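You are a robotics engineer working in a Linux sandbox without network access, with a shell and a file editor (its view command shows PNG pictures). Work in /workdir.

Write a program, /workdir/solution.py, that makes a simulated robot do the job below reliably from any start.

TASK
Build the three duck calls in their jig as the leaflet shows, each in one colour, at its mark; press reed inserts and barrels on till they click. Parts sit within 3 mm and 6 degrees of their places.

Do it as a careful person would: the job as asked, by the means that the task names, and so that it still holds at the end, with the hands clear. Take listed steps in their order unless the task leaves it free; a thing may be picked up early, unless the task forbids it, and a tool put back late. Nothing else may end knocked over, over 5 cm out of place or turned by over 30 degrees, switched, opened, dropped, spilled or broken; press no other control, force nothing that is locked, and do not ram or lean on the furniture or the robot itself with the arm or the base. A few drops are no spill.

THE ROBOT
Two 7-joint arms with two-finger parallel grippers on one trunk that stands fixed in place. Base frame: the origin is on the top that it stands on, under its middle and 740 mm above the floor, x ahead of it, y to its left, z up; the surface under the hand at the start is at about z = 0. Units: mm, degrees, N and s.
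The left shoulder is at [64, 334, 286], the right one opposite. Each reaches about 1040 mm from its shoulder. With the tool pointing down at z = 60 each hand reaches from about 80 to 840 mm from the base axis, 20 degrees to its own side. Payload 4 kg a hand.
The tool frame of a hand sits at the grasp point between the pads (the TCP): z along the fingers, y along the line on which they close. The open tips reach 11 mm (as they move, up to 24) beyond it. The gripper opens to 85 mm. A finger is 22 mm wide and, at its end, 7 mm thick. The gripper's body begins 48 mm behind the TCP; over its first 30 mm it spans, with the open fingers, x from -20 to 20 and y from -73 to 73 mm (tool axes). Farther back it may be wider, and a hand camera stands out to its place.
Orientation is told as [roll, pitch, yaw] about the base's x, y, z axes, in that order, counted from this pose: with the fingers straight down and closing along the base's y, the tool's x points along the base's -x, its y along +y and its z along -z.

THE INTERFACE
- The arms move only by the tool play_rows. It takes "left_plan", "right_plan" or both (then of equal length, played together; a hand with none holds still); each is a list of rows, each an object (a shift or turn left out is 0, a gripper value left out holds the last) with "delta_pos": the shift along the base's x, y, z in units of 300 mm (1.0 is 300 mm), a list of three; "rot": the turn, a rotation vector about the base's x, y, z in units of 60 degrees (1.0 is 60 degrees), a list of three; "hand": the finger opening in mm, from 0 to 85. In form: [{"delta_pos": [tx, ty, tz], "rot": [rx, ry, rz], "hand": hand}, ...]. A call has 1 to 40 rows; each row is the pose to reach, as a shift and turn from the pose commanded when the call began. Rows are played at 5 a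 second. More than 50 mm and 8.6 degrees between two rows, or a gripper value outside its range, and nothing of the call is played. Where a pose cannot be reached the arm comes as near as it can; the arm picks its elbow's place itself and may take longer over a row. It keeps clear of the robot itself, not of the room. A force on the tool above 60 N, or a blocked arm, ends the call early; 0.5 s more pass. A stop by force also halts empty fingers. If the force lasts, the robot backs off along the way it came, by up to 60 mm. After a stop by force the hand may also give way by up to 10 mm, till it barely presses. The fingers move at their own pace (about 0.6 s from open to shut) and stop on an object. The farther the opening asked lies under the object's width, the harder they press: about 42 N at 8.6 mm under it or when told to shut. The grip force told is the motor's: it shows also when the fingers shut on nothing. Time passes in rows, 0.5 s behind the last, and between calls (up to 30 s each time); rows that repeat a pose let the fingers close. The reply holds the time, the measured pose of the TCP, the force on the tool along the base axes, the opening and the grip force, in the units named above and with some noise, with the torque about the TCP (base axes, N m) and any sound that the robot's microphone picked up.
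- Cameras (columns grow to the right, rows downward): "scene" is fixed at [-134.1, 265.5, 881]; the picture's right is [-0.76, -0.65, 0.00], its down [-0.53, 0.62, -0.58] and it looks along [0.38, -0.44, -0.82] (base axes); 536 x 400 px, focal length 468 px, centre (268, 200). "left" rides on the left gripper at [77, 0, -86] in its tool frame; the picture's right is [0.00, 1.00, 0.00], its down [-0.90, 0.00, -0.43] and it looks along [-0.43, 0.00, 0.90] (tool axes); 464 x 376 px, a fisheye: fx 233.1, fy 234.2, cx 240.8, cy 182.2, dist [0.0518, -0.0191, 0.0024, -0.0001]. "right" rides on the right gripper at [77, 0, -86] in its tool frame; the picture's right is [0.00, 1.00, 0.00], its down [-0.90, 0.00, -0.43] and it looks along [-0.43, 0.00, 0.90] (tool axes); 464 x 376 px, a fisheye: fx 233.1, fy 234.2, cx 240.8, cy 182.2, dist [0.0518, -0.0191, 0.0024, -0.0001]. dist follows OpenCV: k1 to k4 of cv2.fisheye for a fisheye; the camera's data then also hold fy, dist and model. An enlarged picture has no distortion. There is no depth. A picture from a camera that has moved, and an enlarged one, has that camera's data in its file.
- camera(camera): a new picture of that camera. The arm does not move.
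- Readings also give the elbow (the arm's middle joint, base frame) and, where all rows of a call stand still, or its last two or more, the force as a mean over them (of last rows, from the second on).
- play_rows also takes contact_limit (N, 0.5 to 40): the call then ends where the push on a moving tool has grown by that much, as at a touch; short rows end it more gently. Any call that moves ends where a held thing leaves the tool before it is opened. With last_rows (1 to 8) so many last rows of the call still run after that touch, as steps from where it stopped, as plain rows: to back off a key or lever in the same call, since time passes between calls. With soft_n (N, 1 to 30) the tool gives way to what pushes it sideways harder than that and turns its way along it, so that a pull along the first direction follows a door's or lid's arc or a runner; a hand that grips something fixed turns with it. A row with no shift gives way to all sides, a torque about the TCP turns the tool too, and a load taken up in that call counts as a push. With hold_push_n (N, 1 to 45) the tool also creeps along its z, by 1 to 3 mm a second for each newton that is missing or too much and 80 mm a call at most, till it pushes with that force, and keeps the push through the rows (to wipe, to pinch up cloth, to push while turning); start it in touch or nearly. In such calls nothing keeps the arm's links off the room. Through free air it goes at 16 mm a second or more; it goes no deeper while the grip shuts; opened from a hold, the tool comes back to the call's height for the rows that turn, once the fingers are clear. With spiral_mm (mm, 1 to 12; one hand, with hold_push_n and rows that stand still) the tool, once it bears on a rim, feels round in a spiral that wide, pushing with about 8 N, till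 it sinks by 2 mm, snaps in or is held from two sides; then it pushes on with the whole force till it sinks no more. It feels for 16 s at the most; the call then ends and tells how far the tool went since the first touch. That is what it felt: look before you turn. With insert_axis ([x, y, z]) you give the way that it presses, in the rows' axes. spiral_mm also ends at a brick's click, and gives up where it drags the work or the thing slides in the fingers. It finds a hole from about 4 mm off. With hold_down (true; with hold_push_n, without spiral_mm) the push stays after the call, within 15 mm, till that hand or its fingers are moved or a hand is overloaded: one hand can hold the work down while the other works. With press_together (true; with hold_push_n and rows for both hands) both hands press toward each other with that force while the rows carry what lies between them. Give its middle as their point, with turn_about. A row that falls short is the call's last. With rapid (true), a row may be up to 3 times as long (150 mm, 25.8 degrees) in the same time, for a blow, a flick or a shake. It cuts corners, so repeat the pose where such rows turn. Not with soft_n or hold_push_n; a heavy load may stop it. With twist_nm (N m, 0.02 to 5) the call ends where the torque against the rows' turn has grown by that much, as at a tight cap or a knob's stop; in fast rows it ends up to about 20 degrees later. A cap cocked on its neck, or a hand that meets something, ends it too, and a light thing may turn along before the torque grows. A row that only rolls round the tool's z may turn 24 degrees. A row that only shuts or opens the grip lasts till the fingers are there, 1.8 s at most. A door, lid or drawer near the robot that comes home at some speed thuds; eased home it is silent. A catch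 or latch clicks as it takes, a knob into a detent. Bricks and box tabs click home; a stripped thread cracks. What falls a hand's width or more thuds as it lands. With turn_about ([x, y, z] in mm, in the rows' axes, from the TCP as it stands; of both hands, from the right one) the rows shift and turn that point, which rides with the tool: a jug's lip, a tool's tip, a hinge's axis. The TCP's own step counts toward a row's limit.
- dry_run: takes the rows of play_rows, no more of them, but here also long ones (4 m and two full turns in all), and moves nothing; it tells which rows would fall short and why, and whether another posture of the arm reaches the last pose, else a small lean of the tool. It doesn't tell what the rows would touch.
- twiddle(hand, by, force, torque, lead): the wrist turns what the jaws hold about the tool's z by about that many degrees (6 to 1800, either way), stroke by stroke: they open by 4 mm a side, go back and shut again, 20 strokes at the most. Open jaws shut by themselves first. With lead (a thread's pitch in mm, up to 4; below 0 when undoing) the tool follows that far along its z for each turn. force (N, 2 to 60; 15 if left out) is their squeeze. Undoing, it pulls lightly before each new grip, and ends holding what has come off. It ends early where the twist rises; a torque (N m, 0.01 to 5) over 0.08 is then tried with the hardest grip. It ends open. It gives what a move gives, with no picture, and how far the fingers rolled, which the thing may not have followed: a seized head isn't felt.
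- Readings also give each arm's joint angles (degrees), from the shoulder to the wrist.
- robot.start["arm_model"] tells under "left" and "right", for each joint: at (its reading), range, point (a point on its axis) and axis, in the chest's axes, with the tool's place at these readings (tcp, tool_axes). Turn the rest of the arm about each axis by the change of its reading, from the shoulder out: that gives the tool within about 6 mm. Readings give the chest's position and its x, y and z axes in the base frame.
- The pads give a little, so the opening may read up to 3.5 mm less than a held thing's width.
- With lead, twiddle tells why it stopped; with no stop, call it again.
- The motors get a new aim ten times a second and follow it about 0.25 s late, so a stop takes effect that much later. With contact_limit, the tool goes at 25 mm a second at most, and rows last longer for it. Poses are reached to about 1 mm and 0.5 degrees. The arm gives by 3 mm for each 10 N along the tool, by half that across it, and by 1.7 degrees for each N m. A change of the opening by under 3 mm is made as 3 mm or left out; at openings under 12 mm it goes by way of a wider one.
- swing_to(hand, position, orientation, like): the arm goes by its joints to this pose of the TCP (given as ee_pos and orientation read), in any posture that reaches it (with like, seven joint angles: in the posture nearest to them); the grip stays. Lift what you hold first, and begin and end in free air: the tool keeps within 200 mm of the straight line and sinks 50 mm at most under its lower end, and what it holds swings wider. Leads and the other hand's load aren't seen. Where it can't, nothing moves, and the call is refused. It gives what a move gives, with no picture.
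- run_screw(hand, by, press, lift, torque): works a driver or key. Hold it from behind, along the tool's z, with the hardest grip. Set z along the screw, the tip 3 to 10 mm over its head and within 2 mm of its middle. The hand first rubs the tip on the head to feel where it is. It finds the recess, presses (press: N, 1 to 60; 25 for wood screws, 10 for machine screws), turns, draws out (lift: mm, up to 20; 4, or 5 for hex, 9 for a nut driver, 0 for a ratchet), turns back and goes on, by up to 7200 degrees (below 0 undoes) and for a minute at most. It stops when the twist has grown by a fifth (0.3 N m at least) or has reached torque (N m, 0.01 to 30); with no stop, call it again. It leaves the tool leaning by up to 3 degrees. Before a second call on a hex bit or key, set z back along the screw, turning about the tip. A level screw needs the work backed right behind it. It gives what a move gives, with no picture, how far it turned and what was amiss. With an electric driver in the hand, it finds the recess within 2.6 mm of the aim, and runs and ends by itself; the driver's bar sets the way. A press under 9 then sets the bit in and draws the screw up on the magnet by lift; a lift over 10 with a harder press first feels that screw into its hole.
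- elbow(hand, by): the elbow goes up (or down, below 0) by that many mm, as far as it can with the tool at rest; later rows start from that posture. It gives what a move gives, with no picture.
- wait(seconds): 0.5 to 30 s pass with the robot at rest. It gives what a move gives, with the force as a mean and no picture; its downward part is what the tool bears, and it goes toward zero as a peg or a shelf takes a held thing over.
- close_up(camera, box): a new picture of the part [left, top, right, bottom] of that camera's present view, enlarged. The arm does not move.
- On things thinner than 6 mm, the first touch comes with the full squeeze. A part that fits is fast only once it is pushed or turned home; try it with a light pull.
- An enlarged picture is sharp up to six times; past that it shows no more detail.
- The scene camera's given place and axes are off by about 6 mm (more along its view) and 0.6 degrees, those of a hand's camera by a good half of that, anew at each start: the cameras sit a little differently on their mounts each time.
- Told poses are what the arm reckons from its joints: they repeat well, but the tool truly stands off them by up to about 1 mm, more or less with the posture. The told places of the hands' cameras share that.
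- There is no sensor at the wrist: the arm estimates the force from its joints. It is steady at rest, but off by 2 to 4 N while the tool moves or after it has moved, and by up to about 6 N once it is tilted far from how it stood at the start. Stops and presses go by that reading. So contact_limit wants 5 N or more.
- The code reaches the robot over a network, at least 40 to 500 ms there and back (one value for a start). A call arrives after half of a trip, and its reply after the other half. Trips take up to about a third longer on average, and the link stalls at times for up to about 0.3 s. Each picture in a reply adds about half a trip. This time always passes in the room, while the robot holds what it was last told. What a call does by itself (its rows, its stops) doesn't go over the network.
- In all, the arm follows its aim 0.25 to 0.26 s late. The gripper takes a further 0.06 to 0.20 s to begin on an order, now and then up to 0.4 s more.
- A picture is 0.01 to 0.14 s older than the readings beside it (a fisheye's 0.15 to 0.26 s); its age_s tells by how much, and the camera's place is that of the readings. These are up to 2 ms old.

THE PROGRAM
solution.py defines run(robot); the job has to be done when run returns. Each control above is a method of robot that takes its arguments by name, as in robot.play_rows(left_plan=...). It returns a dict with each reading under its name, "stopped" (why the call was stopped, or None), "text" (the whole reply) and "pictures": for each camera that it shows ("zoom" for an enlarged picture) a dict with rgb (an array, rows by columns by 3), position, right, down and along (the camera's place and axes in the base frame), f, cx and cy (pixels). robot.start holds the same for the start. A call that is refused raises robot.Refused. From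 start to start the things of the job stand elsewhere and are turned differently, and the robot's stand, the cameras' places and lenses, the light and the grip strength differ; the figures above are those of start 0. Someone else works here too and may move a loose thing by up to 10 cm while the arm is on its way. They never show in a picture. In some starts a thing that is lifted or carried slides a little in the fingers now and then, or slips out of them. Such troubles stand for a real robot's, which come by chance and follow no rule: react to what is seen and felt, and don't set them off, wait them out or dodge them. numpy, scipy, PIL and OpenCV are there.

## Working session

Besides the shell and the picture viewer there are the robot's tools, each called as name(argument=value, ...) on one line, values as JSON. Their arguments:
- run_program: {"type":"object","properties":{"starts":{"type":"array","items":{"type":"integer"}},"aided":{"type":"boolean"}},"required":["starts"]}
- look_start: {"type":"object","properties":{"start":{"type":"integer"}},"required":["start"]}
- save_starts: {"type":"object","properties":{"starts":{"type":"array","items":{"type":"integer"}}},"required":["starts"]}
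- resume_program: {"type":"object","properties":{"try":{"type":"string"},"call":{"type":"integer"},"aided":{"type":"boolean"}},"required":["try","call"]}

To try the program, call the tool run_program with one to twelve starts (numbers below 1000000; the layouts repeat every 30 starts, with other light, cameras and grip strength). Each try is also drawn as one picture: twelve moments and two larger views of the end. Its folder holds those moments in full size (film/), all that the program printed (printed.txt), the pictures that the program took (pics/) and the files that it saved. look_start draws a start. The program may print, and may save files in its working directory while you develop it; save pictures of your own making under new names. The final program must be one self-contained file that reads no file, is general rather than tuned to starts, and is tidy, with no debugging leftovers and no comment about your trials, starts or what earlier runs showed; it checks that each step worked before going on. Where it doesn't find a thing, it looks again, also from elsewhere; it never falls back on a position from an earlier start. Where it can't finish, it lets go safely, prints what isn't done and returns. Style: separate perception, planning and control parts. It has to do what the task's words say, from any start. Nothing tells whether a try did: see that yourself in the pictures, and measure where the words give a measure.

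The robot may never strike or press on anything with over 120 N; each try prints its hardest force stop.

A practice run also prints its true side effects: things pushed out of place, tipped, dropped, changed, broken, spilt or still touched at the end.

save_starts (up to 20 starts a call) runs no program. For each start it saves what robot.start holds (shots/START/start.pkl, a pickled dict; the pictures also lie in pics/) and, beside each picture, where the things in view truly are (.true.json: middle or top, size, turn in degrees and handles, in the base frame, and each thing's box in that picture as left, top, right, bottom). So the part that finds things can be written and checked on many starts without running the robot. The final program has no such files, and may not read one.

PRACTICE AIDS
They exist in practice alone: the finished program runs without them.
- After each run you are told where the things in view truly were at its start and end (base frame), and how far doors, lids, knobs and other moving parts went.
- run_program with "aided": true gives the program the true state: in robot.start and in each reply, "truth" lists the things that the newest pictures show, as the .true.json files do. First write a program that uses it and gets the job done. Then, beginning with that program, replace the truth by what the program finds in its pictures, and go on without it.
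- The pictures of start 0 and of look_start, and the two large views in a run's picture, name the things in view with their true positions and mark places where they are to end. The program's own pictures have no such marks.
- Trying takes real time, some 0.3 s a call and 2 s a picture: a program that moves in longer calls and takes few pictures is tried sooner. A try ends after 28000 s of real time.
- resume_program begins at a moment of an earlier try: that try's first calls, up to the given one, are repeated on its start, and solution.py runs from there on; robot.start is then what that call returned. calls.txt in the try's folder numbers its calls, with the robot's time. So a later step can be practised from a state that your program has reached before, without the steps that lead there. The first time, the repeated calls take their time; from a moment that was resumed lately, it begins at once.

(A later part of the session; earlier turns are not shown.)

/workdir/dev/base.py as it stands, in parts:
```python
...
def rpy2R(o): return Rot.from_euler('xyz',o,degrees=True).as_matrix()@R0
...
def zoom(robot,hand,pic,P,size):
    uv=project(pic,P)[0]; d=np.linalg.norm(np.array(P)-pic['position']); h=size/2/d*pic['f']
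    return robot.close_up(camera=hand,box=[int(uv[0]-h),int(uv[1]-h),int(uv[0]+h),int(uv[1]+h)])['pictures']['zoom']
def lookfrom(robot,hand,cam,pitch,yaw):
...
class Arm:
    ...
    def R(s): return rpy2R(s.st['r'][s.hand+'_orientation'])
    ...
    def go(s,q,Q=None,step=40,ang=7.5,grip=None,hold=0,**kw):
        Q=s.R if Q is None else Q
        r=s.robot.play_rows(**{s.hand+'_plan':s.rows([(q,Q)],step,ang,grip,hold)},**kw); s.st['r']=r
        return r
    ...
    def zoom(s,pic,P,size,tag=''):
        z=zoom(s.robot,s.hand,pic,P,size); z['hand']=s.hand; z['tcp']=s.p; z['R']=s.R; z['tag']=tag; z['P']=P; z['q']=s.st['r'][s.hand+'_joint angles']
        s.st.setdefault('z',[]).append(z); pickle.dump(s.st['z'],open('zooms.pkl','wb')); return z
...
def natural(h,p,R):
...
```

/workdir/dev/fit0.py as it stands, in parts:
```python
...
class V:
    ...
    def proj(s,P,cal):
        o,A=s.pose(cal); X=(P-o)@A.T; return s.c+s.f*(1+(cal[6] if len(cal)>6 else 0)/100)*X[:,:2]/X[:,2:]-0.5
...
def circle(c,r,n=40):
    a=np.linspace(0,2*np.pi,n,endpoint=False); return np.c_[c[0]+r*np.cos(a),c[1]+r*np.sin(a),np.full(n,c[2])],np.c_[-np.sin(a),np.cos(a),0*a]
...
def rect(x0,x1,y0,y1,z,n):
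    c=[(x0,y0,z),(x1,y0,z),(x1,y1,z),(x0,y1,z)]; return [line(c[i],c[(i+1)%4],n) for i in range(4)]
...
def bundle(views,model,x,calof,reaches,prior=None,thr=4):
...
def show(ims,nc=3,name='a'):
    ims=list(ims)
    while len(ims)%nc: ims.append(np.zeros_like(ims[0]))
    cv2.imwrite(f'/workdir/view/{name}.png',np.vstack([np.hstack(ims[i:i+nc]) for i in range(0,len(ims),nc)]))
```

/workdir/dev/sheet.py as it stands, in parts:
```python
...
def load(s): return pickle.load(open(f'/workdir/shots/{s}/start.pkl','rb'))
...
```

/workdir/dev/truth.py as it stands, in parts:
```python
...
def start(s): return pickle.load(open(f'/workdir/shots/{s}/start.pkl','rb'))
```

View /workdir/view/a.png

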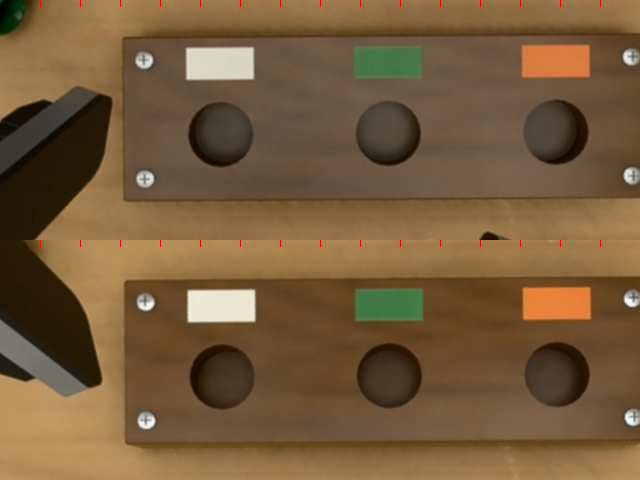

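```bash
cd /workdir/dev; cat > jigfit.py <<'E'
from fit0 import *
Z=pickle.load(open('/workdir/runs/010_start4/zooms.pkl','rb'))
idx=[0,1,2,3,4,5,6,7,8,15,16]
views=[V(Z[i]) for i in idx]; hands=[Z[i]['hand'] for i in idx]
names='x y yaw z pitch r m0 m1 mw x0 x1 hl sx0 sx1 sy sr'.split()
x=np.r_[356.5,34,0.3,22,84,16.2,-43.5,-27.5,17,-48,34,132,-37,22.5,122,4.3,np.zeros(14)]
def model(x,i,keep):
    cx,cy,yaw,z,pitch,r,m0,m1,mw,x0,x1,hl,sx0,sx1,sy,sr=x[:16]; S=[]
    for k in (-1,0,1):
        S.append(circle((0,k*pitch,z),r,48)); S+=rect(m0,m1,k*pitch-mw,k*pitch+mw,z,8)
    S+=rect(x0,x1,-hl,hl,z,20)
    P=np.vstack([s[0] for s in S]); T=np.vstack([s[1] for s in S]); R=Rot.from_euler('z',yaw,degrees=True).as_matrix()
    P=P@R.T+[cx,cy,0]; T=T@R.T
    if keep is None:
        keep=np.ones(len(P),bool); nrm=np.cross(T,[0,0,1]); keep[-80:]=(((views[i].o-P)*nrm).sum(1)<0)[-80:]
    return P[keep],T[keep],keep
cal=lambda x,i: x[16:23] if hands[i]=='right' else x[23:30]
x0=x.copy()
prior=lambda x: np.r_[(x[16:]/np.tile([3,3,3,.4,.4,.4,.01],2)),(x-x0)[12:16]]
x,ims=bundle(views,model,x,cal,[12,8,5,3,3,2],prior)
print(dict(zip(names,x.round(2).tolist())),x[16:23],x[23:])
pickle.dump(x,open('jig4.pkl','wb'))
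for i,v in enumerate(views):
    def m1(y,j,keep): 
        xx=x.copy(); xx[[0,1,3,2]]=y; return model(xx,i,keep)
    y,_=bundle([v],m1,x[[0,1,3,2]],lambda y,j: cal(x,i),[4,3,2]); print(idx[i],y-x[[0,1,3,2]])
show([ims[i] for i in (0,4,7)])
E
python3 jigfit.py
```

```text
median res 0.1454044406395663
{'x': 357.7, 'y': 34.31, 'yaw': -0.2, 'z': 22.33, 'pitch': 85.0, 'r': 16.39, 'm0': -44.0, 'm1': -27.77, 'mw': 17.03, 'x0': -49.55, 'x1': 33.59, 'hl': 134.68, 'sx0': -37.0, 'sx1': 22.5, 'sy': 122.0, 'sr': 4.3} [ 1.03  0.64 -2.94  0.05 -0.06  0.6  -0.59] [ 4.73 -2.21 -0.54 -0.07 -0.37  0.21 -0.  ]
median res 0.10333607429646796
0 [-0.09 -0.02  0.26 -0.01]
median res 0.09278206737254935
1 [ 0.    0.21  0.29 -0.  ]
median res 0.09209615395516396
2 [ 0.1  -0.08 -0.21 -0.01]
median res 0.15457790143542666
3 [ 0.01 -0.05 -0.41  0.01]
median res 0.07568154075018542
4 [-0.15 -0.01 -0.04  0.  ]
median res 0.12900012636537633
5 [ 0.14 -0.34 -0.2  -0.07]
median res 0.07637855058563114
6 [-0.09  0.01  0.13 -0.01]
median res 0.34514384581809787
7 [ 0.08 -0.05 -0.07 -0.02]
median res 0.2526823615938711
8 [ 0.08  0.03 -0.68  0.03]
median res 0.0859075042008785
15 [ 0.07  0.21 -0.06  0.01]
median res 0.09503057937032905
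16 [-0.08 -0.42  0.42  0.  ]
```

View /workdir/view/a.png

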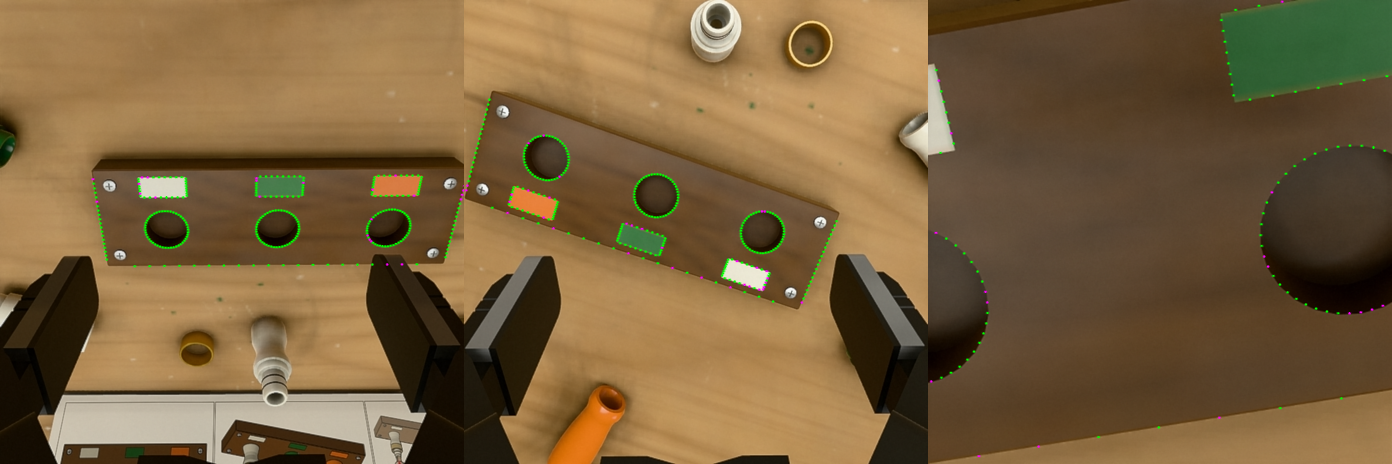

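```bash
cd /workdir/dev; cat > jigfit2.py <<'E'
from fit0 import *
def jigpts(x,o,keep):
    cx,cy,yaw,z=x[:4]; S=[]
    for k in (-1,0,1):
        S.append(circle((0,k*85,z),16.4,48)); S+=rect(-44,-28,k*85-17,k*85+17,z+.1,8)
    S+=rect(-49.6,33.6,-134.6,134.6,z,20)
    P=np.vstack([s[0] for s in S]); T=np.vstack([s[1] for s in S]); R=Rot.from_euler('z',yaw,degrees=True).as_matrix()
    P=P@R.T+[cx,cy,0]; T=T@R.T
    if keep is None:
        keep=np.ones(len(P),bool); nrm=np.cross(T,[0,0,1]); keep[-80:]=(((o-P)*nrm).sum(1)<0)[-80:]
    return P[keep],T[keep],keep
if __name__=='__main__':
  for run,idx,x0 in [('010_start4',range(9),[357.7,34.3,-.2,22]),('010_start4',range(6),[357.7,34.3,-.2,22]),('010_start4',[15,16],[357.7,34.3,-.2,22]),('008_start0',range(5),[362,-77,-1,22])]:
    Z=pickle.load(open(f'/workdir/runs/{run}/zooms.pkl','rb')); views=[V(Z[i]) for i in idx]
    if 'start0' in run:
        from jig0 import guess; x0=guess(views[1])
    for ff in (1,0):
        x=np.r_[x0,np.zeros(7)]
        x,ims=bundle(views,lambda x,i,k:jigpts(np.r_[x[:3],22],views[i].o,k),x,lambda x,i:x[4:]*[1,1,1,1,1,1,ff],[12,8,5,3,3,2],lambda x:x[4:]/[3,3,3,.4,.4,.4,1]*.3)
        print(run,list(idx),x)
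    if run=='008_start0' or len(views)==9 or len(views)==2: pass
E
cat > jig0.py <<'E'
import numpy as np
def guess(v):
    def hit(u,w):
        d=np.array([(u-v.c[0])/v.f,(w-v.c[1])/v.f,1])@v.A; return v.o+d*(22-v.o[2])/d[2]
    a,b=hit(83,249),hit(274,249); m=(a+b)/2; return [m[0],m[1],np.degrees(np.arctan2(a[0]-b[0],b[1]-a[1])),22]
E
python3 jigfit2.py
```

```text
median res 0.15876261152470234
010_start4 [0, 1, 2, 3, 4, 5, 6, 7, 8] [     357.72       34.3        -0.18 24422628.5         1.05        0.44       -3.25        0.02       -0.07        0.56       -0.36]
median res 0.16462973548068738
010_start4 [0, 1, 2, 3, 4, 5, 6, 7, 8] [    357.72      34.29      -0.17 5549472.7        1.03       0.4       -4.2        0.02      -0.07       0.57       0.  ]
median res 0.14663091943238737
010_start4 [0, 1, 2, 3, 4, 5] [    357.93      34.26      -0.56 -173733.69       1.56      -0.68      -1.75      -0.18      -0.14       0.92      -0.83]
median res 0.15614060235698468
010_start4 [0, 1, 2, 3, 4, 5] [   357.94     34.28     -0.55 195647.46      1.61     -0.81     -4.12     -0.21     -0.15      0.91      0.  ]
median res 0.10981452593960209
010_start4 [15, 16] [ 360.95   32.46    0.09 4536.77    0.69   -0.19   -2.06   -0.23   -0.04   -0.08    1.15]
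median res 0.11057637297294899
010_start4 [15, 16] [   360.79     32.61      0.24 -40459.3       0.63      0.24      1.17     -0.13     -0.01     -0.21      0.  ]
median res 0.2000172092985887
008_start0 [0, 1, 2, 3, 4] [     357.81     -114.35        0.4  29014621.53       -3.77        0.28        0.36        0.58        0.24       -0.45       -0.7 ]
median res 0.20136145689630236
008_start0 [0, 1, 2, 3, 4] [      357.97      -114.52         0.58 -19747943.47        -3.72        -0.07        -1.5          0.53         0.22        -0.65         0.  ]
```

```bash
cd /workdir/dev; cat > prof.py <<'E'
from fit0 import *
import json
N=48; A_=np.linspace(0,2*np.pi,N,endpoint=False)
def lathe(prof):
    V_=np.vstack([np.c_[r*np.cos(A_),r*np.sin(A_),np.full(N,z)] for r,z in prof])
    return V_,[np.arange(i*N,(i+2)*N) for i in range(len(prof)-1)]
def contour(v,cal,Vw,pieces,gap=4):
    uv=v.proj(Vw,cal).astype(np.float32); mask=np.zeros((464,464),np.uint8); I=[];J=[];T=[]
    for p in pieces:
        h=p[cv2.convexHull(uv[p],returnPoints=False)[:,0]]; cv2.fillConvexPoly(mask,(uv[h]*16).round().astype(np.int32),1,8,4)
        for a,b in zip(h,np.roll(h,-1)):
            n=int(np.ceil(np.linalg.norm(uv[a]-uv[b])/gap))
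            for k in range(n): I.append(a);J.append(b);T.append((k+.5)/n)
    I,J,T=np.array(I),np.array(J),np.array(T)[:,None]; p=uv[I]*(1-T)+uv[J]*T; d=uv[J]-uv[I]; d/=np.linalg.norm(d,axis=1)[:,None]; n=d[:,::-1]*[1,-1]
    q=np.clip((p+n*1.5).round().astype(int),0,463); ok=np.nonzero(mask[q[:,1],q[:,0]]==0)[0]
    _,u=np.unique((p[ok]/3).astype(int),axis=0,return_index=True); ok=ok[u]
    return I[ok],J[ok],T[ok]
def mk(views,cals,shape,pose):
    def model(x,i,keep):
        V_,pieces=shape(x); R,t=pose(x,i); Vw=V_@R.T+t
        if keep is None: keep=contour(views[i],cals[i],Vw,pieces)
        I,J,T=keep; d=Vw[J]-Vw[I]
        return Vw[I]*(1-T)+Vw[J]*T,d/(np.linalg.norm(d,axis=1)[:,None]+1e-9),keep
    return model
C4={'right':np.array([1.03,.4,-4.2,.02,-.07,.57]),'left':np.array([4.73,-2.21,-.54,-.07,-.37,.21])}; C0=np.array([-3.72,-.07,-1.5,.53,.22,-.65])
Z=pickle.load(open('/workdir/runs/010_start4/zooms.pkl','rb')); Z0=pickle.load(open('/workdir/runs/008_start0/zooms.pkl','rb'))
def png(run,n):
    d=json.load(open(f'/workdir/runs/{run}/pics/{n}_zoom.json')); d={k:(np.array(v) if isinstance(v,list) else v) for k,v in d.items()}; d['rgb']=cv2.imread(f'/workdir/runs/{run}/pics/{n}_zoom.png')[:,:,::-1].copy(); return d
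if __name__=='__main__':
    out=[]
    views=[V(png('007_start0','006')),V(png('007_start0','018')),V(Z[21]),V(Z[22])]; cals=[C0,C0,C4['left'],C4['left']]
    zs=[0,1,4,10,16,22,28,34,40,45,48,48,54,55,55,73,74]; rs=[15,16,16,16,15.5,14,12.5,12.5,14,15.5,15.5,13,13,12,9.5,9.5,8.7]
    x=np.r_[rs,zs,[394,133]*2,[324,313]*2]; x0=x.copy(); K=len(zs)
    sh=lambda x: lathe(list(zip(x[:K],x[K:2*K])))
    m=mk(views,cals,sh,lambda x,i:(np.eye(3),np.r_[x[2*K+2*i:2*K+2*i+2],0]))
    wz=np.array([30,3,30,30,30,30,30,30,30,3,1,1,1,1,1,1,1.])
    x,ims=bundle(views,m,x,lambda x,i:cals[i],[14,10,6,4,3,3],lambda x:np.r_[(x-x0)[:K]*.5,(x-x0)[K:2*K]*wz,10*(x[K+10]-x[K+11]),10*(x[K+13]-x[K+14])])
    print(np.c_[x[:K],x[K:2*K]].round(1).tolist(),x[2*K:]); out+=[ims[0],ims[3]]
    views=[V(Z[i]) for i in (9,10,11,12)]+[V(Z0[5]),V(Z0[8])]; cals=[C4['right']]*4+[C0]*2
    zs=[0,.8,7,7,8,14,20,26,32,38,44,50,56,62,67,71,75,79,82,84,85]; rs=[12,12.7,12.7,15.5,16,16.5,17,17,17,16.7,16.2,15.5,14.6,13.5,13,13.3,14.3,14.6,14,13,11.5]
    K=len(zs); x=np.r_[rs,zs,[278,-198,-114]*3,455,-168,66,182,-281,-69,216,-407,-87]; x0=x.copy()
    def pose(x,i):
        a,b,c=x[2*K+3*i:2*K+3*i+3]; R=Rot.from_euler('yz',[92,c],degrees=True).as_matrix(); return R,np.array([a,b,16])-R[:,2]*42.5
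    m=mk(views,cals,sh,pose); wz=np.full(K,30.); wz[[1,2,3,4,-2]]=1; wz[[0,-1]]=1
    x,ims=bundle(views,m,x,lambda x,i:cals[i],[14,10,6,4,3,3],lambda x:np.r_[(x-x0)[:K]*.5,(x-x0)[K:2*K]*wz,10*(x[K+2]-x[K+3]),30*(x[K]+x[2*K-1]-85)])
    print(np.c_[x[:K],x[K:2*K]].round(1).tolist(),x[2*K:]); out+=[ims[0]]
    views=[V(Z[13]),V(Z[14]),V(png('007_start0','024'))]; cals=[C4['right']]*2+[C0]; K=2
    x=np.r_[16,16,0,14,268,-302,268,-302,407,-283.]
    x,ims=bundle(views,mk(views,cals,sh,lambda x,i:(np.eye(3),np.r_[x[2*K+2*i:2*K+2*i+2],0])),x,lambda x,i:cals[i],[14,10,6,4,3,3],lambda x:np.r_[30*x[2],30*(x[0]-x[1])]); print(x)
    out+=[ims[0]]+[Z[i]['rgb'][:,:,::-1] for i in (25,26)]
    show(out)
E
python3 prof.py
```

```text
median res 0.27441226800162616
[[15.6, -0.0], [16.1, 2.4], [15.1, 4.0], [15.7, 10.0], [15.7, 16.0], [13.9, 22.0], [12.6, 28.0], [13.0, 34.0], [15.0, 40.0], [16.3, 47.1], [16.3, 47.2], [15.5, 47.2], [12.8, 53.5], [11.1, 55.0], [10.1, 55.0], [9.7, 71.3], [8.7, 73.5]] [396.59 135.8  394.23 132.62 325.57 311.05 323.38 311.06]
median res 0.26056606682165995
[[12.7, -0.7], [13.5, 0.7], [13.4, 7.9], [16.1, 7.9], [16.0, 7.9], [16.5, 14.0], [16.7, 20.0], [16.8, 26.0], [16.7, 32.0], [16.3, 38.0], [15.9, 44.0], [15.1, 50.0], [14.4, 56.0], [13.8, 62.0], [13.4, 67.0], [13.9, 71.0], [15.4, 75.0], [15.9, 79.0], [15.4, 82.0], [14.3, 84.5], [9.6, 85.7]] [ 277.81 -198.95 -113.95  277.34 -199.65 -113.73  277.11 -199.79 -113.84  454.74 -167.5    65.97  182.28 -281.34  -67.99  216.62 -407.21  -86.68]
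median res 0.2239377471811745
[  18.55   16.59  -21.46   -5.73  267.76 -303.24  262.82 -327.53  425.36 -281.76]
```

View /workdir/view/a.png

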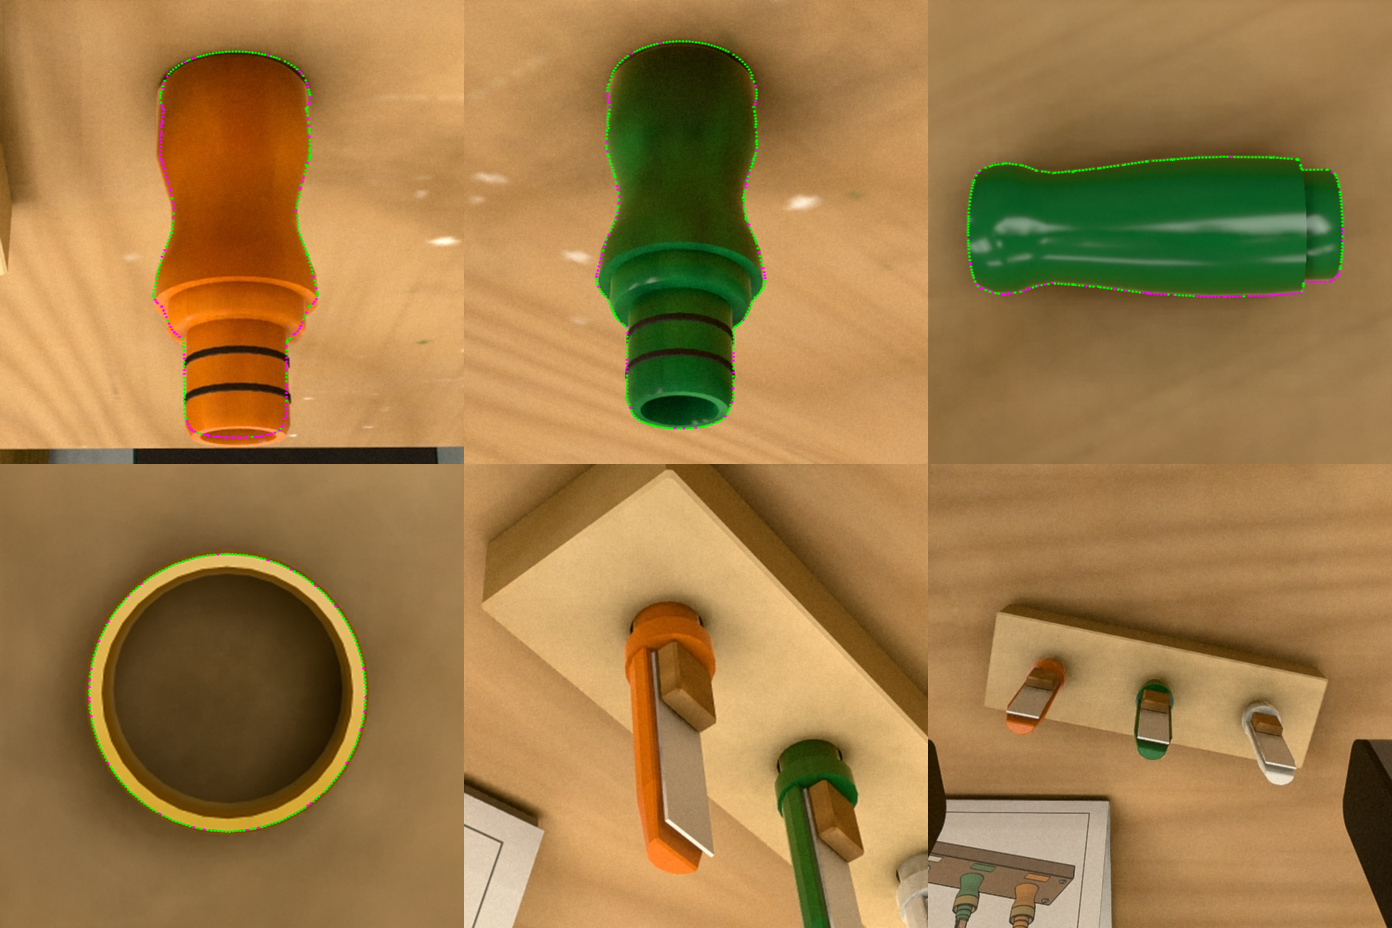

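```bash
cd /workdir/dev; python3 - <<'E'
from prof import *
p=png('007_start0','006'); print(p['f']); print(p['rgb'][100:106,150:172].mean(0).round().astype(int).T); print(p['rgb'][100:106,300:320].mean(0).round().astype(int).T)
p=Z[9]; print(p['f']); print(p['rgb'][286:306,280:286].mean(1).round().astype(int).T);  print(p['rgb'][148:166,280:286].mean(1).round().astype(int).T)
p=Z[13]; print(p['f']); print(p['rgb'][228:232,82:122].mean(0).round().astype(int).T); print(p['rgb'][20:60,20:60].std((0,1)))
E
```

```text
1098.5
[[164 163 161 162 158 160 170 181 183 169 155 146 139 138 136 134 134 134 135 134 132 130]
 [118 115 114 115 113 110 115 123 122 106  92  82  76  73  71  69  68  68  68  67  64  62]
 [ 64  62  62  62  58  56  60  63  59  45  33  24  17  16  15  11  10   8   8   6   5   4]]
[[143 145 148 151 151 156 169 175 165 148 142 142 142 140 142 144 145 146 150 152]
 [ 69  73  76  80  81  86 101 111 108 100  98  99  98  99 100 102 103 104 107 110]
 [  5   8  12  16  17  22  37  50  50  46  46  48  48  48  47  50  51  52  55  58]]
922.3
[[ 38  40  44  47  50  56  66  77  96 113 105 106 110 111 111 112 114 114 116 116]
 [ 91  91  91  91  90  90  91  93 100 103  86  82  84  84  85  86  88  88  89  89]
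 [ 25  25  26  26  26  26  29  32  43  52  41  42  44  45  45  46  47  48  48  49]]
[[102 100  98  97  94  91  90  97  92  74  64  57  52  47  44  40  38  36]
 [ 76  73  72  71  69  66  67  79  82  73  71  72  72  72  72  73  74  74]
 [ 38  36  35  34  32  28  26  34  32  20  16  16  16  14  14  14  14  15]]
1730.9
[[ 91  92  95 104 116 115 145 208 232 223 222 222 222 222 222 222 221 226 223 174 115  99 101 102 102 103 103 105 106 106 105  96  81  73  75  75  76  77  78
   79]
 [ 66  66  66  71  76  71 100 164 188 178 177 177 177 177 178 178 177 182 180 133  75  60  62  64  64  66  68  70  73  75  74  67  55  49  52  54  54  55  56
   57]
 [ 30  28  24  20  14   1  17  69  86  74  73  74  74  75  75  74  74  79  82  46   2   0   0   2   4   7  11  16  20  24  26  24  18  16  20  21  22  22  23
   24]]
[3.02 2.42 2.24]
```

```bash
cd /workdir; sed -i 's/box=\[int(uv\[0\]-h),int(uv\[1\]-h),int(uv\[0\]+h),int(uv\[1\]+h)\]/box=[max(0,int(uv[0]-h)),max(0,int(uv[1]-h)),min(464,int(uv[0]+h)),min(376,int(uv[1]+h))]/' dev/base.py
cat >> dev/base.py <<'E'
def brief(A,tag=''):
    r=A.st['r']; h=A.hand
    extra={k:v for k,v in r.items() if not k.startswith(('left_','right_','chest','pictures','text','stopped','clock','truth')) and 'allow' not in k}
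    print(tag,'t%.0f'%r['clock'],np.round(A.p,1).tolist(),r[h+'_orientation'],'F',r[h+'_wrist_force'],'w',r[h+'_grip_width'],r[h+'_grasp_force'],r['stopped'] or '',extra or '')
def sw(A,p,o,like=None):
    q=natural(A.hand,np.array(p,float),rpy2R(o))[0] if like is None else like
    A.st['r']=A.robot.swing_to(hand=A.hand,position=p,orientation=o,like=[float(v) for v in q])
def snap(A,off=(0,0,30),size=110,tag=''):
    pic=dict(A.robot.start['pictures'][A.hand]); R=A.R; R1=rpy2R(A.robot.start[A.hand+'_orientation']) if 'pic0' not in A.st else None
    pic=A.pic(); return A.zoom(pic,A.p+A.R@np.array(off),size,tag)
E
cat dev/base.py > solution.py; cat >> solution.py <<'E'
def run(robot):
    st={'r':robot.start}; L=Arm(robot,'left',st); A=Arm(robot,'right',st)
    sw(L,[330,300,350],[0,0,90]); sw(A,[350,-300,350],[0,0,-60])
    H=np.array([357.7,34.3,0]); up=lambda z: np.array([0,0,z])
    Y=rpy2R([0,0,90])
    for g in (85,50,32,16,0):
        L.go([330,300,300],Y,grip=g,hold=4); snap(L,(0,0,0),130,'fingers%d'%g); brief(L)
    L.go([250,300,45],Y); L.go([250,300,15],Y,step=5,contact_limit=6); brief(L,'table shut')
    L.go([250,300,130],Y,grip=45)
    B=np.array([324,313,0])
    L.go(B+up(130),Y); L.go(B+up(82),Y,hold=1); snap(L,tag='open'); L.go(B+up(82),Y,grip=0,hold=4); brief(L,'grip')
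    L.go(B+up(180),Y); L.go(H+up(180),Y); L.go(H+up(110),Y,hold=1); snap(L,(0,0,70),tag='hover')
    for off in ([3,0,0],[2,0,0],[0,2,0],[1.2,0,0],[0,-1.2,0],[0,0,0]):
        L.go(H+up(109)+off,Y,hold=1); L.go(H+up(85)+off,Y,step=3,contact_limit=8); brief(L,'bell %s'%off); L.go(H+up(109)+off,Y)
    L.go(H+up(109)+[2.5,0,0],Y,hold=1)
    L.go(H+up(85)+[2.5,0,0],Y,step=3,contact_limit=5); brief(L)
    st['r']=robot.play_rows(left_plan=[{'delta_pos':[0,0,0]}]*3,hold_push_n=10,spiral_mm=4); brief(L,'spiral')
    snap(L,(0,0,50),tag='seated')
    L.go(L.p,grip=45,hold=3); L.go(L.p+up(80),hold=1); snap(L,(0,0,110),tag='done'); L.go([330,300,300],Y)
    Y=rpy2R([0,0,-60]); B=np.array([268,-302,0])
    A.go(B+up(100),Y,grip=55); A.go(B+up(26),Y,hold=1); A.go(B+up(26),Y,grip=0,hold=4); brief(A,'band'); A.go(B+up(150),Y); A.go(H+up(150),Y); A.go(H+up(118),Y,hold=1); snap(A,(0,0,30),tag='band hover')
    for off in ([3,0,0],[2,0,0],[0,2,0],[1,0,0],[0,0,0]):
        A.go(H+up(96)+off,Y,hold=1); A.go(H+up(70)+off,Y,step=3,contact_limit=8); brief(A,'band %s'%off)
        if off!=[0,0,0]: A.go(H+up(96)+off,Y)
    A.go(A.p,grip=50,hold=3); A.go(A.p+up(100),hold=1); snap(A,(0,0,110),tag='done'); A.go([300,-300,300],Y)
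E
```

```text
(no output)
```

run_program(starts=[4])

```text
start 4: the program ran to its end; ended at 122 s after 85 calls; force stops 0; side effects: none; picture: runs/011_start4/film.png
truly, at the start (base frame, mm): orange call bell middle [126.0, 180.0, 37.0], turned -2.0 degrees; brass band middle [499.0, -34.0, 7.0], turned -80.0 degrees; green call bell middle [324.0, 313.0, 37.0], turned -63.0 degrees; brass band middle [268.0, -302.0, 7.0], turned 70.0 degrees; white call bell middle [480.0, 33.0, 37.0], turned 73.0 degrees; brass band middle [156.0, -280.0, 7.0], turned -166.0 degrees; orange reed insert middle [493.0, 218.0, 39.0], turned -102.0 degrees; orange call barrel middle [137.0, 26.0, 16.0], turned -14.0 degrees; green reed insert middle [502.0, 265.0, 39.0], turned -102.0 degrees; green call barrel middle [278.0, -198.0, 16.0], turned -114.0 degrees; white reed insert middle [512.0, 312.0, 39.0], turned -102.0 degrees; white call barrel middle [455.0, -168.0, 16.0], turned 66.0 degrees; reed block middle [502.0, 265.0, 10.0], turned -102.0 degrees; duck call set leaflet middle [661.0, 31.0, 133.0], turned -90.0 degrees
truly, at the end (base frame, mm): orange call bell middle [126.0, 180.0, 37.0], turned -2.0 degrees; brass band middle [499.0, -34.0, 7.0], turned -80.0 degrees; green call bell middle [358.0, 35.0, 45.0], turned -64.0 degrees; brass band middle [268.0, -302.0, 7.0], turned 70.0 degrees; white call bell middle [480.0, 33.0, 37.0], turned 73.0 degrees; brass band middle [156.0, -280.0, 7.0], turned -166.0 degrees; orange reed insert middle [493.0, 218.0, 39.0], turned -102.0 degrees; orange call barrel middle [137.0, 26.0, 16.0], turned -14.0 degrees; green call barrel middle [278.0, -198.0, 16.0], turned -114.0 degrees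; white call barrel middle [455.0, -168.0, 16.0], turned 66.0 degrees; reed block middle [502.0, 265.0, 10.0], turned -102.0 degrees
 [0, -1.2, 0] t63 [357.3, 33.9, 89.1] [0.1, 0.1, 89.9] F [0.2, 2.1, 0.7] w 19.6 39.1 stopped in row 8 (left hand): the force on the tool changed by as much as was asked; the commanded pose now lies on the row's line, as far along as the tool got 
bell [0, 0, 0] t68 [358.1, 34.8, 89.2] [0.1, 0.2, 90.0] F [0.0, 0.5, 1.4] w 19.6 39.1 stopped in row 8 (left hand): the force on the tool changed by as much as was asked; the commanded pose now lies on the row's line, as far along as the tool got 
 t72 [360.8, 33.2, 103.0] [0.0, 0.2, 90.0] F [1.3, 0.1, 1.5] w 19.6 38.5 stopped in row 4 (left hand): the force on the tool changed by as much as was asked; the commanded pose now lies on the row's line, as far along as the tool got 
spiral t76 [358.6, 36.1, 88.9] [0.4, 0.5, 90.3] F [1.4, 1.4, 1.9] w 19.6 38.3 stopped in row 3 (left hand): it sank and bears again, or is held from two sides; the commanded pose is now the measured one {'the left tool went since the first touch': [-1.5, 2.7, -13.8]}
band t91 [269.1, -301.7, 76.3] [-0.1, 0.2, -59.8] F [-1.2, -0.8, 0.5] w 0.0 31.4  {'right hand out of reach, approached as far as the arm can': 'row 1 (row 1: joint 4 at its end (1 is at the shoulder); short by 20.0 mm and 0.0 degrees)'}
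band [3, 0, 0] t100 [360.9, 35.3, 105.6] [0.1, 0.3, -59.8] F [-1.0, 0.1, 2.1] w 0.0 28.9 stopped in row 3 (right hand): the force on the tool changed by as much as was asked; the commanded pose now lies on the row's line, as far along as the tool got 
band [2, 0, 0] t103 [361.9, 35.7, 105.7] [0.6, 0.1, -59.9] F [0.1, -0.6, 3.7] w 0.0 28.7 stopped in row 3 (right hand): the force on the tool changed by as much as was asked; the commanded pose now lies on the row's line, as far along as the tool got 
band [0, 2, 0] t107 [361.0, 37.2, 105.5] [0.6, -0.4, -60.3] F [-1.1, -0.7, 3.4] w 0.0 28.8 stopped in row 3 (right hand): the force on the tool changed by as much as was asked; the commanded pose now lies on the row's line, as far along as the tool got 
band [1, 0, 0] t111 [361.1, 38.0, 105.5] [0.6, 0.2, -59.7] F [-1.2, -1.6, 4.7] w 0.0 29.4 stopped in row 3 (right hand): the force on the tool changed by as much as was asked; the commanded pose now lies on the row's line, as far along as the tool got 
band [0, 0, 0] t114 [360.6, 37.6, 105.4] [0.6, 0.0, -60.2] F [-1.7, -0.8, 5.8] w 0.0 29.4 stopped in row 4 (right hand): the force on the tool changed by as much as was asked; the commanded pose now lies on the row's line, as far along as the tool got
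```

```bash
cd /workdir; cut -c1-110 runs/011_start4/printed.txt | head -14; cat > dev/zs.py <<'E'
import pickle,cv2,numpy as np,sys
Z=pickle.load(open(sys.argv[1]+'/zooms.pkl','rb')); idx=[int(i) for i in sys.argv[2].split(',')]
ims=[]
for i in idx:
    im=Z[i]['rgb'][:,:,::-1].copy(); cv2.putText(im,f"{i} {Z[i].get('tag','')}",(4,14),0,.5,(255,0,255),1); ims.append(im)
nc=3
while len(ims)%nc: ims.append(np.zeros_like(ims[0]))
cv2.imwrite('/workdir/view/a.png',np.vstack([np.hstack(ims[i:i+nc]) for i in range(0,len(ims),nc)]))
E
python3 dev/zs.py runs/011_start4 0,2,4,5,6,8
```

```text
 t10 [330.3, 300.1, 300.5] [0.0, 0.5, 90.0] F [-0.7, 0.8, -0.3] w 85.1 0.1  
 t13 [330.3, 300.0, 300.4] [0.0, -0.2, 90.0] F [0.2, 2.0, 0.2] w 50.3 0.0  
 t16 [330.0, 300.2, 299.5] [0.0, -0.2, 90.0] F [-0.5, 1.8, 0.7] w 32.6 0.0  
 t19 [329.8, 300.1, 299.7] [0.0, 0.2, 89.9] F [0.9, 1.3, 0.2] w 16.3 0.1  
 t21 [329.7, 300.2, 300.5] [0.0, 0.2, 89.9] F [0.7, 0.9, 0.6] w 0.0 28.4  
table shut t29 [265.1, 299.5, 83.1] [0.2, -0.1, 90.0] F [0.3, 1.9, 0.8] w 0.0 28.8  {'left hand out of reach, 
grip t36 [324.5, 313.5, 81.4] [0.3, 0.1, 90.1] F [1.2, 2.6, 0.3] w 19.6 38.5  
bell [3, 0, 0] t45 [361.6, 34.7, 103.0] [0.0, -0.3, 90.1] F [1.0, 1.6, 2.5] w 19.6 38.0 stopped in row 5 (left
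bell [2, 0, 0] t49 [359.7, 34.4, 102.8] [-0.3, 0.1, 90.1] F [0.1, 0.3, 0.8] w 19.6 39.0 stopped in row 5 (left
bell [0, 2, 0] t54 [358.0, 36.1, 88.9] [0.1, 0.0, 90.2] F [1.6, 0.0, 0.3] w 19.6 38.8 stopped in row 8 (left h
bell [1.2, 0, 0] t58 [358.4, 34.3, 101.4] [0.4, 0.1, 89.9] F [-1.2, 0.5, 1.0] w 19.6 38.3 stopped in row 5 (le
bell [0, -1.2, 0] t63 [357.3, 33.9, 89.1] [0.1, 0.1, 89.9] F [0.2, 2.1, 0.7] w 19.6 39.1 stopped in row 8 (lef
bell [0, 0, 0] t68 [358.1, 34.8, 89.2] [0.1, 0.2, 90.0] F [0.0, 0.5, 1.4] w 19.6 39.1 stopped in row 8 (left h
 t72 [360.8, 33.2, 103.0] [0.0, 0.2, 90.0] F [1.3, 0.1, 1.5] w 19.6 38.5 stopped in row 4 (left hand): the for
```

View /workdir/view/a.png

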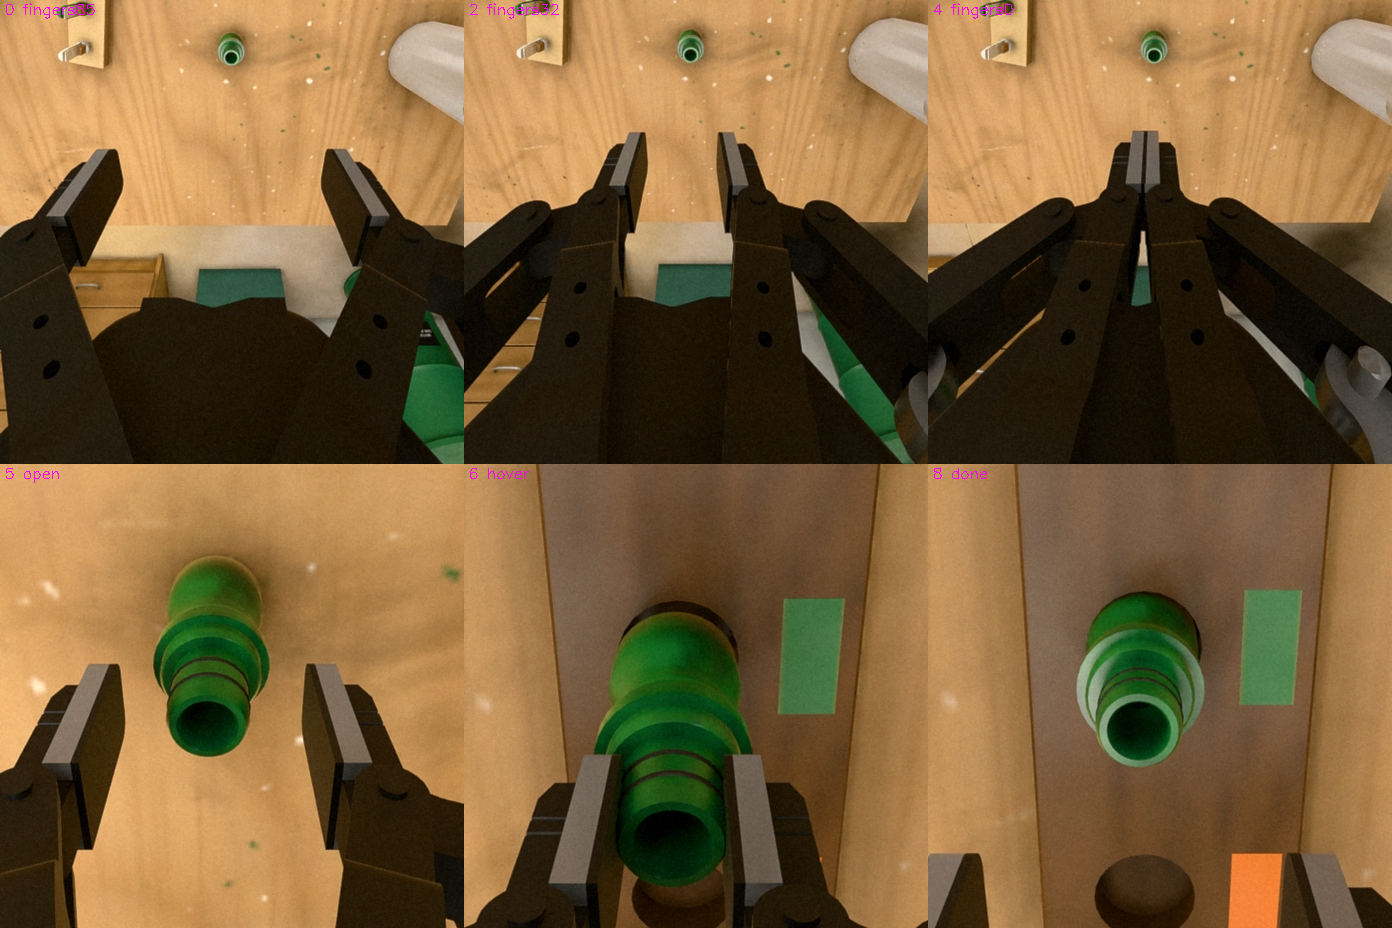

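```bash
cd /workdir; sed -i "s/r\['stopped'\] or '',extra or ''/(r['stopped'] or '')[:70],extra or ''/" dev/base.py; cat dev/base.py > solution.py; cat >> solution.py <<'E'
def run(robot):
    st={'r':robot.start}; L=Arm(robot,'left',st); A=Arm(robot,'right',st)
    sw(L,[330,300,350],[0,0,90]); sw(A,[350,-300,350],[0,0,-60])
    H=np.array([358,35,0]); up=lambda z: np.array([0,0,z])
    def fine(A,p,Y): A.go(p,Y,hold=1); A.go(p,Y,hold=1)
    def spiral(A,f,tag,**kw):
        st['r']=robot.play_rows(**{A.hand+'_plan':[{'delta_pos':[0,0,0]}]*3},hold_push_n=f,spiral_mm=3,**kw); brief(A,tag)
    Y=rpy2R([0,0,90]); B=np.array([324,313,0])
    L.go(B+up(130),Y,grip=45); L.go(B+up(82),Y,hold=1); L.go(B+up(82),Y,grip=0,hold=4)
    L.go(B+up(180),Y); L.go(H+up(180),Y); fine(L,H+up(110),Y); spiral(L,8,'bell')
    L.go(L.p,grip=45,hold=3); L.go(L.p+up(80),hold=1); L.go([330,300,350],Y)
    Y=rpy2R([0,0,-90]); B=np.array([499,-34,0])
    A.go(B+up(130),Y,grip=50); A.go(B+up(26),Y,hold=1); A.go(B+up(26),Y,grip=0,hold=4); brief(A,'band'); A.go(B+up(150),Y); A.go(H+up(150),Y); A.go(H+up(118),Y,hold=1); snap(A,(0,0,30),tag='band hover')
    for off in ([2,0,0],[0,1.2,0],[0,0,0]):
        fine(A,H+up(98)+off,Y); A.go(H+up(70)+off,Y,step=3,contact_limit=8); brief(A,'band %s'%off)
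    A.go(A.p,grip=50,hold=3); A.go(A.p+up(80),hold=1); snap(A,(0,0,90),tag='done'); A.go([300,-300,300],Y)
    Y=rpy2R([0,0,-12]); B=np.array([502,265,0])
    sw(L,[400,250,350],[0,0,-12],[-40,30,-70,85,30,85,140]); print(st['r']['left_joint angles'])
    L.go(B+up(130),Y,grip=32); snap(L,(0,0,80),tag='pre'); L.go(B+up(51),Y,hold=1); L.go(B+up(51),Y,grip=0,hold=4); brief(L,'insert'); L.go(B+up(100),Y,step=10); L.go(B+up(180),Y)
    Y=rpy2R([0,0,0]); L.go(H+up(180),Y); fine(L,H+up(136),Y); snap(L,(0,0,35),80,tag='insert hover')
    for off in ([2,0,0],[0,2,0],[1,0,0],[0,0,0]):
        fine(L,H+up(134)+off,Y); L.go(H+up(100)+off,Y,step=3,contact_limit=5); brief(L,'insert %s'%off)
        if L.p[2]<120: break
    p=L.p
    for dz in range(2,16,2):
        L.go(L.p*[1,1,0]+up(L.p[2]-2),Y,hold=2); brief(L,'push')
        if abs(st['r']['left_wrist_force'][2])>30: break
    snap(L,(0,0,35),80,tag='insert in')
    L.go(L.p,grip=35,hold=3); L.go(L.p+up(70),Y,hold=1); snap(L,(0,0,80),tag='done'); L.go([330,200,300],rpy2R([0,0,66]))
    a=np.array([np.cos(np.radians(66)),np.sin(np.radians(66)),0]); G=np.array([454.7,-167.5,16])-a*9
    Y=rpy2R([0,45,66]); P=G-Y[:,2]*14.5
    L.go(P+up(200),Y,grip=55); L.go(P-Y[:,2]*60,Y,hold=1); snap(L,(0,0,70),tag='pre'); L.go(P,Y,hold=1); L.go(P,Y,grip=0,hold=4); brief(L,'barrel'); L.go(P+up(200),Y)
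    Y=rpy2R([0,-45,0]); T=H+up(33.5)-Y[:,2]*14.5
    L.go(T+up(200),Y); print(st['r']['left_joint angles']); fine(L,T+up(140),Y); snap(L,(20,0,40),170,tag='barrel hover')
    L.go(T+up(90),Y,step=3,contact_limit=5); brief(L,'over reed'); snap(L,(20,0,40),110,tag='barrel hover')
    L.go(T+up(55),Y,step=3,contact_limit=5); brief(L,'down')
    for dz in range(2,24,2):
        L.go(L.p-up(2),Y,hold=2); brief(L,'push')
        if abs(st['r']['left_wrist_force'][2])>30: break
    snap(L,(20,0,40),110,tag='barrel in')
    L.go(L.p,grip=60,hold=3); L.go(L.p-Y[:,2]*60,Y,hold=1); snap(L,(0,0,70),170,tag='done')
E
```

```text
(no output)
```

run_program(starts=[4])

```text
start 4: the program ran to its end; ended at 180 s after 101 calls; force stops 0; side effects: none; picture: runs/012_start4/film.png
truly, at the start (base frame, mm): orange call bell middle [126.0, 180.0, 37.0], turned -2.0 degrees; brass band middle [499.0, -34.0, 7.0], turned -80.0 degrees; green call bell middle [324.0, 313.0, 37.0], turned -63.0 degrees; brass band middle [268.0, -302.0, 7.0], turned 70.0 degrees; white call bell middle [480.0, 33.0, 37.0], turned 73.0 degrees; brass band middle [156.0, -280.0, 7.0], turned -166.0 degrees; orange reed insert middle [493.0, 218.0, 39.0], turned -102.0 degrees; orange call barrel middle [137.0, 26.0, 16.0], turned -14.0 degrees; green reed insert middle [502.0, 265.0, 39.0], turned -102.0 degrees; green call barrel middle [278.0, -198.0, 16.0], turned -114.0 degrees; white reed insert middle [512.0, 312.0, 39.0], turned -102.0 degrees; white call barrel middle [455.0, -168.0, 16.0], turned 66.0 degrees; reed block middle [502.0, 265.0, 10.0], turned -102.0 degrees; duck call set leaflet middle [661.0, 31.0, 133.0], turned -90.0 degrees
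truly, at the end (base frame, mm): orange call bell middle [126.0, 180.0, 37.0], turned -2.0 degrees; brass band middle [358.0, 35.0, 63.0], turned -79.0 degrees; green call bell middle [358.0, 35.0, 45.0], turned -64.0 degrees; brass band middle [268.0, -302.0, 7.0], turned 70.0 degrees; white call bell middle [480.0, 33.0, 37.0], turned 73.0 degrees; brass band middle [156.0, -280.0, 7.0], turned -166.0 degrees; orange reed insert middle [491.0, 220.0, 39.0], turned -102.0 degrees; orange call barrel middle [137.0, 26.0, 16.0], turned -14.0 degrees; green call barrel middle [278.0, -198.0, 16.0], turned -114.0 degrees; white reed insert middle [511.0, 313.0, 39.0], turned -101.0 degrees; white call barrel middle [358.0, 34.0, 105.0], turned -179.0 degrees; reed block middle [501.0, 266.0, 10.0], turned -102.0 degrees; duck call set leaflet middle [661.0, 31.0, 133.0], turned -90.0 degrees
 -0.3, 1.2] w 31.4 39.0 stopped in row 9 (right hand): the force on the tool changed by as muc 
band [0, 0, 0] t74 [358.5, 35.3, 81.3] [-0.3, 0.3, -90.2] F [-1.4, -1.2, 1.0] w 31.4 39.2 stopped in row 9 (right hand): the force on the tool changed by as muc 
[-46.1, 22.3, -83.7, 91.3, 22.5, 86.5, 153.3]
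insert t93 [502.3, 265.7, 52.1] [0.0, -0.5, -12.2] F [-0.9, 0.8, 8.8] w 15.9 39.0  
insert [2, 0, 0] t106 [360.2, 35.0, 130.2] [-0.2, 0.0, 0.1] F [1.7, 0.3, 1.5] w 15.9 38.8 stopped in row 3 (left hand): the force on the tool changed by as much 
insert [0, 2, 0] t110 [358.4, 37.1, 130.2] [0.2, -0.4, -0.4] F [0.4, -0.2, 0.9] w 15.9 38.8 stopped in row 3 (left hand): the force on the tool changed by as much 
insert [1, 0, 0] t116 [358.4, 34.3, 109.5] [0.2, 0.3, 0.1] F [0.4, 1.9, 1.3] w 15.9 39.0 stopped in row 11 (left hand): the force on the tool changed by as muc 
push t117 [358.7, 35.0, 109.4] [-0.3, 0.1, 0.1] F [-1.7, 1.1, 6.0] w 15.9 39.0  
push t118 [358.5, 34.5, 109.2] [0.0, -0.2, 0.1] F [-3.1, 1.6, 10.1] w 15.9 39.2  
push t120 [358.6, 34.4, 109.0] [0.0, 0.0, -0.3] F [-1.8, 1.8, 12.8] w 15.9 38.7  
push t121 [358.5, 34.4, 108.1] [0.0, 0.0, 0.2] F [-2.1, 1.5, 12.8] w 15.9 38.4  {'heard': 'snap'}
push t123 [358.5, 34.0, 108.1] [0.2, -0.1, -0.1] F [-2.7, 2.8, 19.5] w 15.9 38.7  
push t124 [358.4, 33.7, 108.0] [0.2, -0.2, -0.1] F [-2.8, 3.2, 21.5] w 15.9 38.9  
push t125 [358.8, 33.4, 108.0] [-0.2, -0.1, -0.1] F [-3.5, 3.5, 26.0] w 15.9 38.6  
barrel t145 [456.3, -165.9, 25.8] [0.2, 45.2, 66.2] F [-1.0, 1.5, -0.7] w 33.3 38.7  
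[46.0, 16.7, -37.3, 124.4, 69.1, 60.9, 51.7]
over reed t159 [348.1, 34.3, 133.8] [-0.4, -45.0, 0.5] F [1.3, 1.5, 1.5] w 33.3 38.3  
down t163 [348.0, 35.1, 106.3] [0.1, -45.4, 0.1] F [2.5, 1.1, 2.1] w 33.3 39.1 stopped in row 12 (left hand): the force on the tool changed by as muc 
push t164 [348.2, 35.2, 106.4] [0.3, -44.8, -0.4] F [2.4, 0.2, 4.7] w 33.3 38.8  
push t166 [348.5, 34.9, 106.2] [0.0, -45.4, -0.2] F [1.8, 0.7, 8.2] w 33.3 38.6  
push t167 [348.5, 34.9, 106.1] [-0.2, -45.4, 0.5] F [0.9, 1.1, 12.5] w 33.3 38.6  
push t168 [349.0, 34.4, 106.1] [0.0, -45.3, -0.1] F [0.4, 2.0, 16.0] w 33.3 38.1  
push t170 [349.1, 34.5, 106.1] [-0.3, -45.1, 0.2] F [1.0, 1.9, 20.2] w 33.3 39.0  
push t171 [349.2, 33.9, 106.0] [0.1, -45.1, 0.1] F [0.5, 1.9, 25.1] w 33.3 38.4  
push t172 [349.5, 33.9, 105.9] [0.0, -44.9, -0.2] F [-0.3, 2.8, 29.3] w 33.3 39.0  
push t174 [349.4, 33.6, 105.4] [-0.2, -45.3, 0.1] F [-1.3, 3.2, 34.0] w 33.3 38.5
```

```bash
cd /workdir; cut -c1-100 runs/012_start4/printed.txt | head -4; python3 dev/zs.py runs/012_start4 0,1,3,4,6,7,8,9,10
```

```text
bell t39 [356.7, 34.0, 88.9] [-0.6, 0.4, 89.6] F [4.0, 1.4, 6.6] w 19.6 38.5  {'the left tool went s
band t54 [498.8, -33.6, 25.3] [0.0, 0.0, -90.1] F [-0.7, -1.0, 0.5] w 31.4 39.2  
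band [2, 0, 0] t64 [359.6, 35.2, 87.0] [-0.1, -0.3, -89.7] F [-1.4, -0.4, 0.9] w 31.4 39.1 stopped i
band [0, 1.2, 0] t69 [357.7, 36.4, 81.5] [0.2, 0.0, -90.2] F [-1.6, -0.3, 1.2] w 31.4 39.0 stopped i
```

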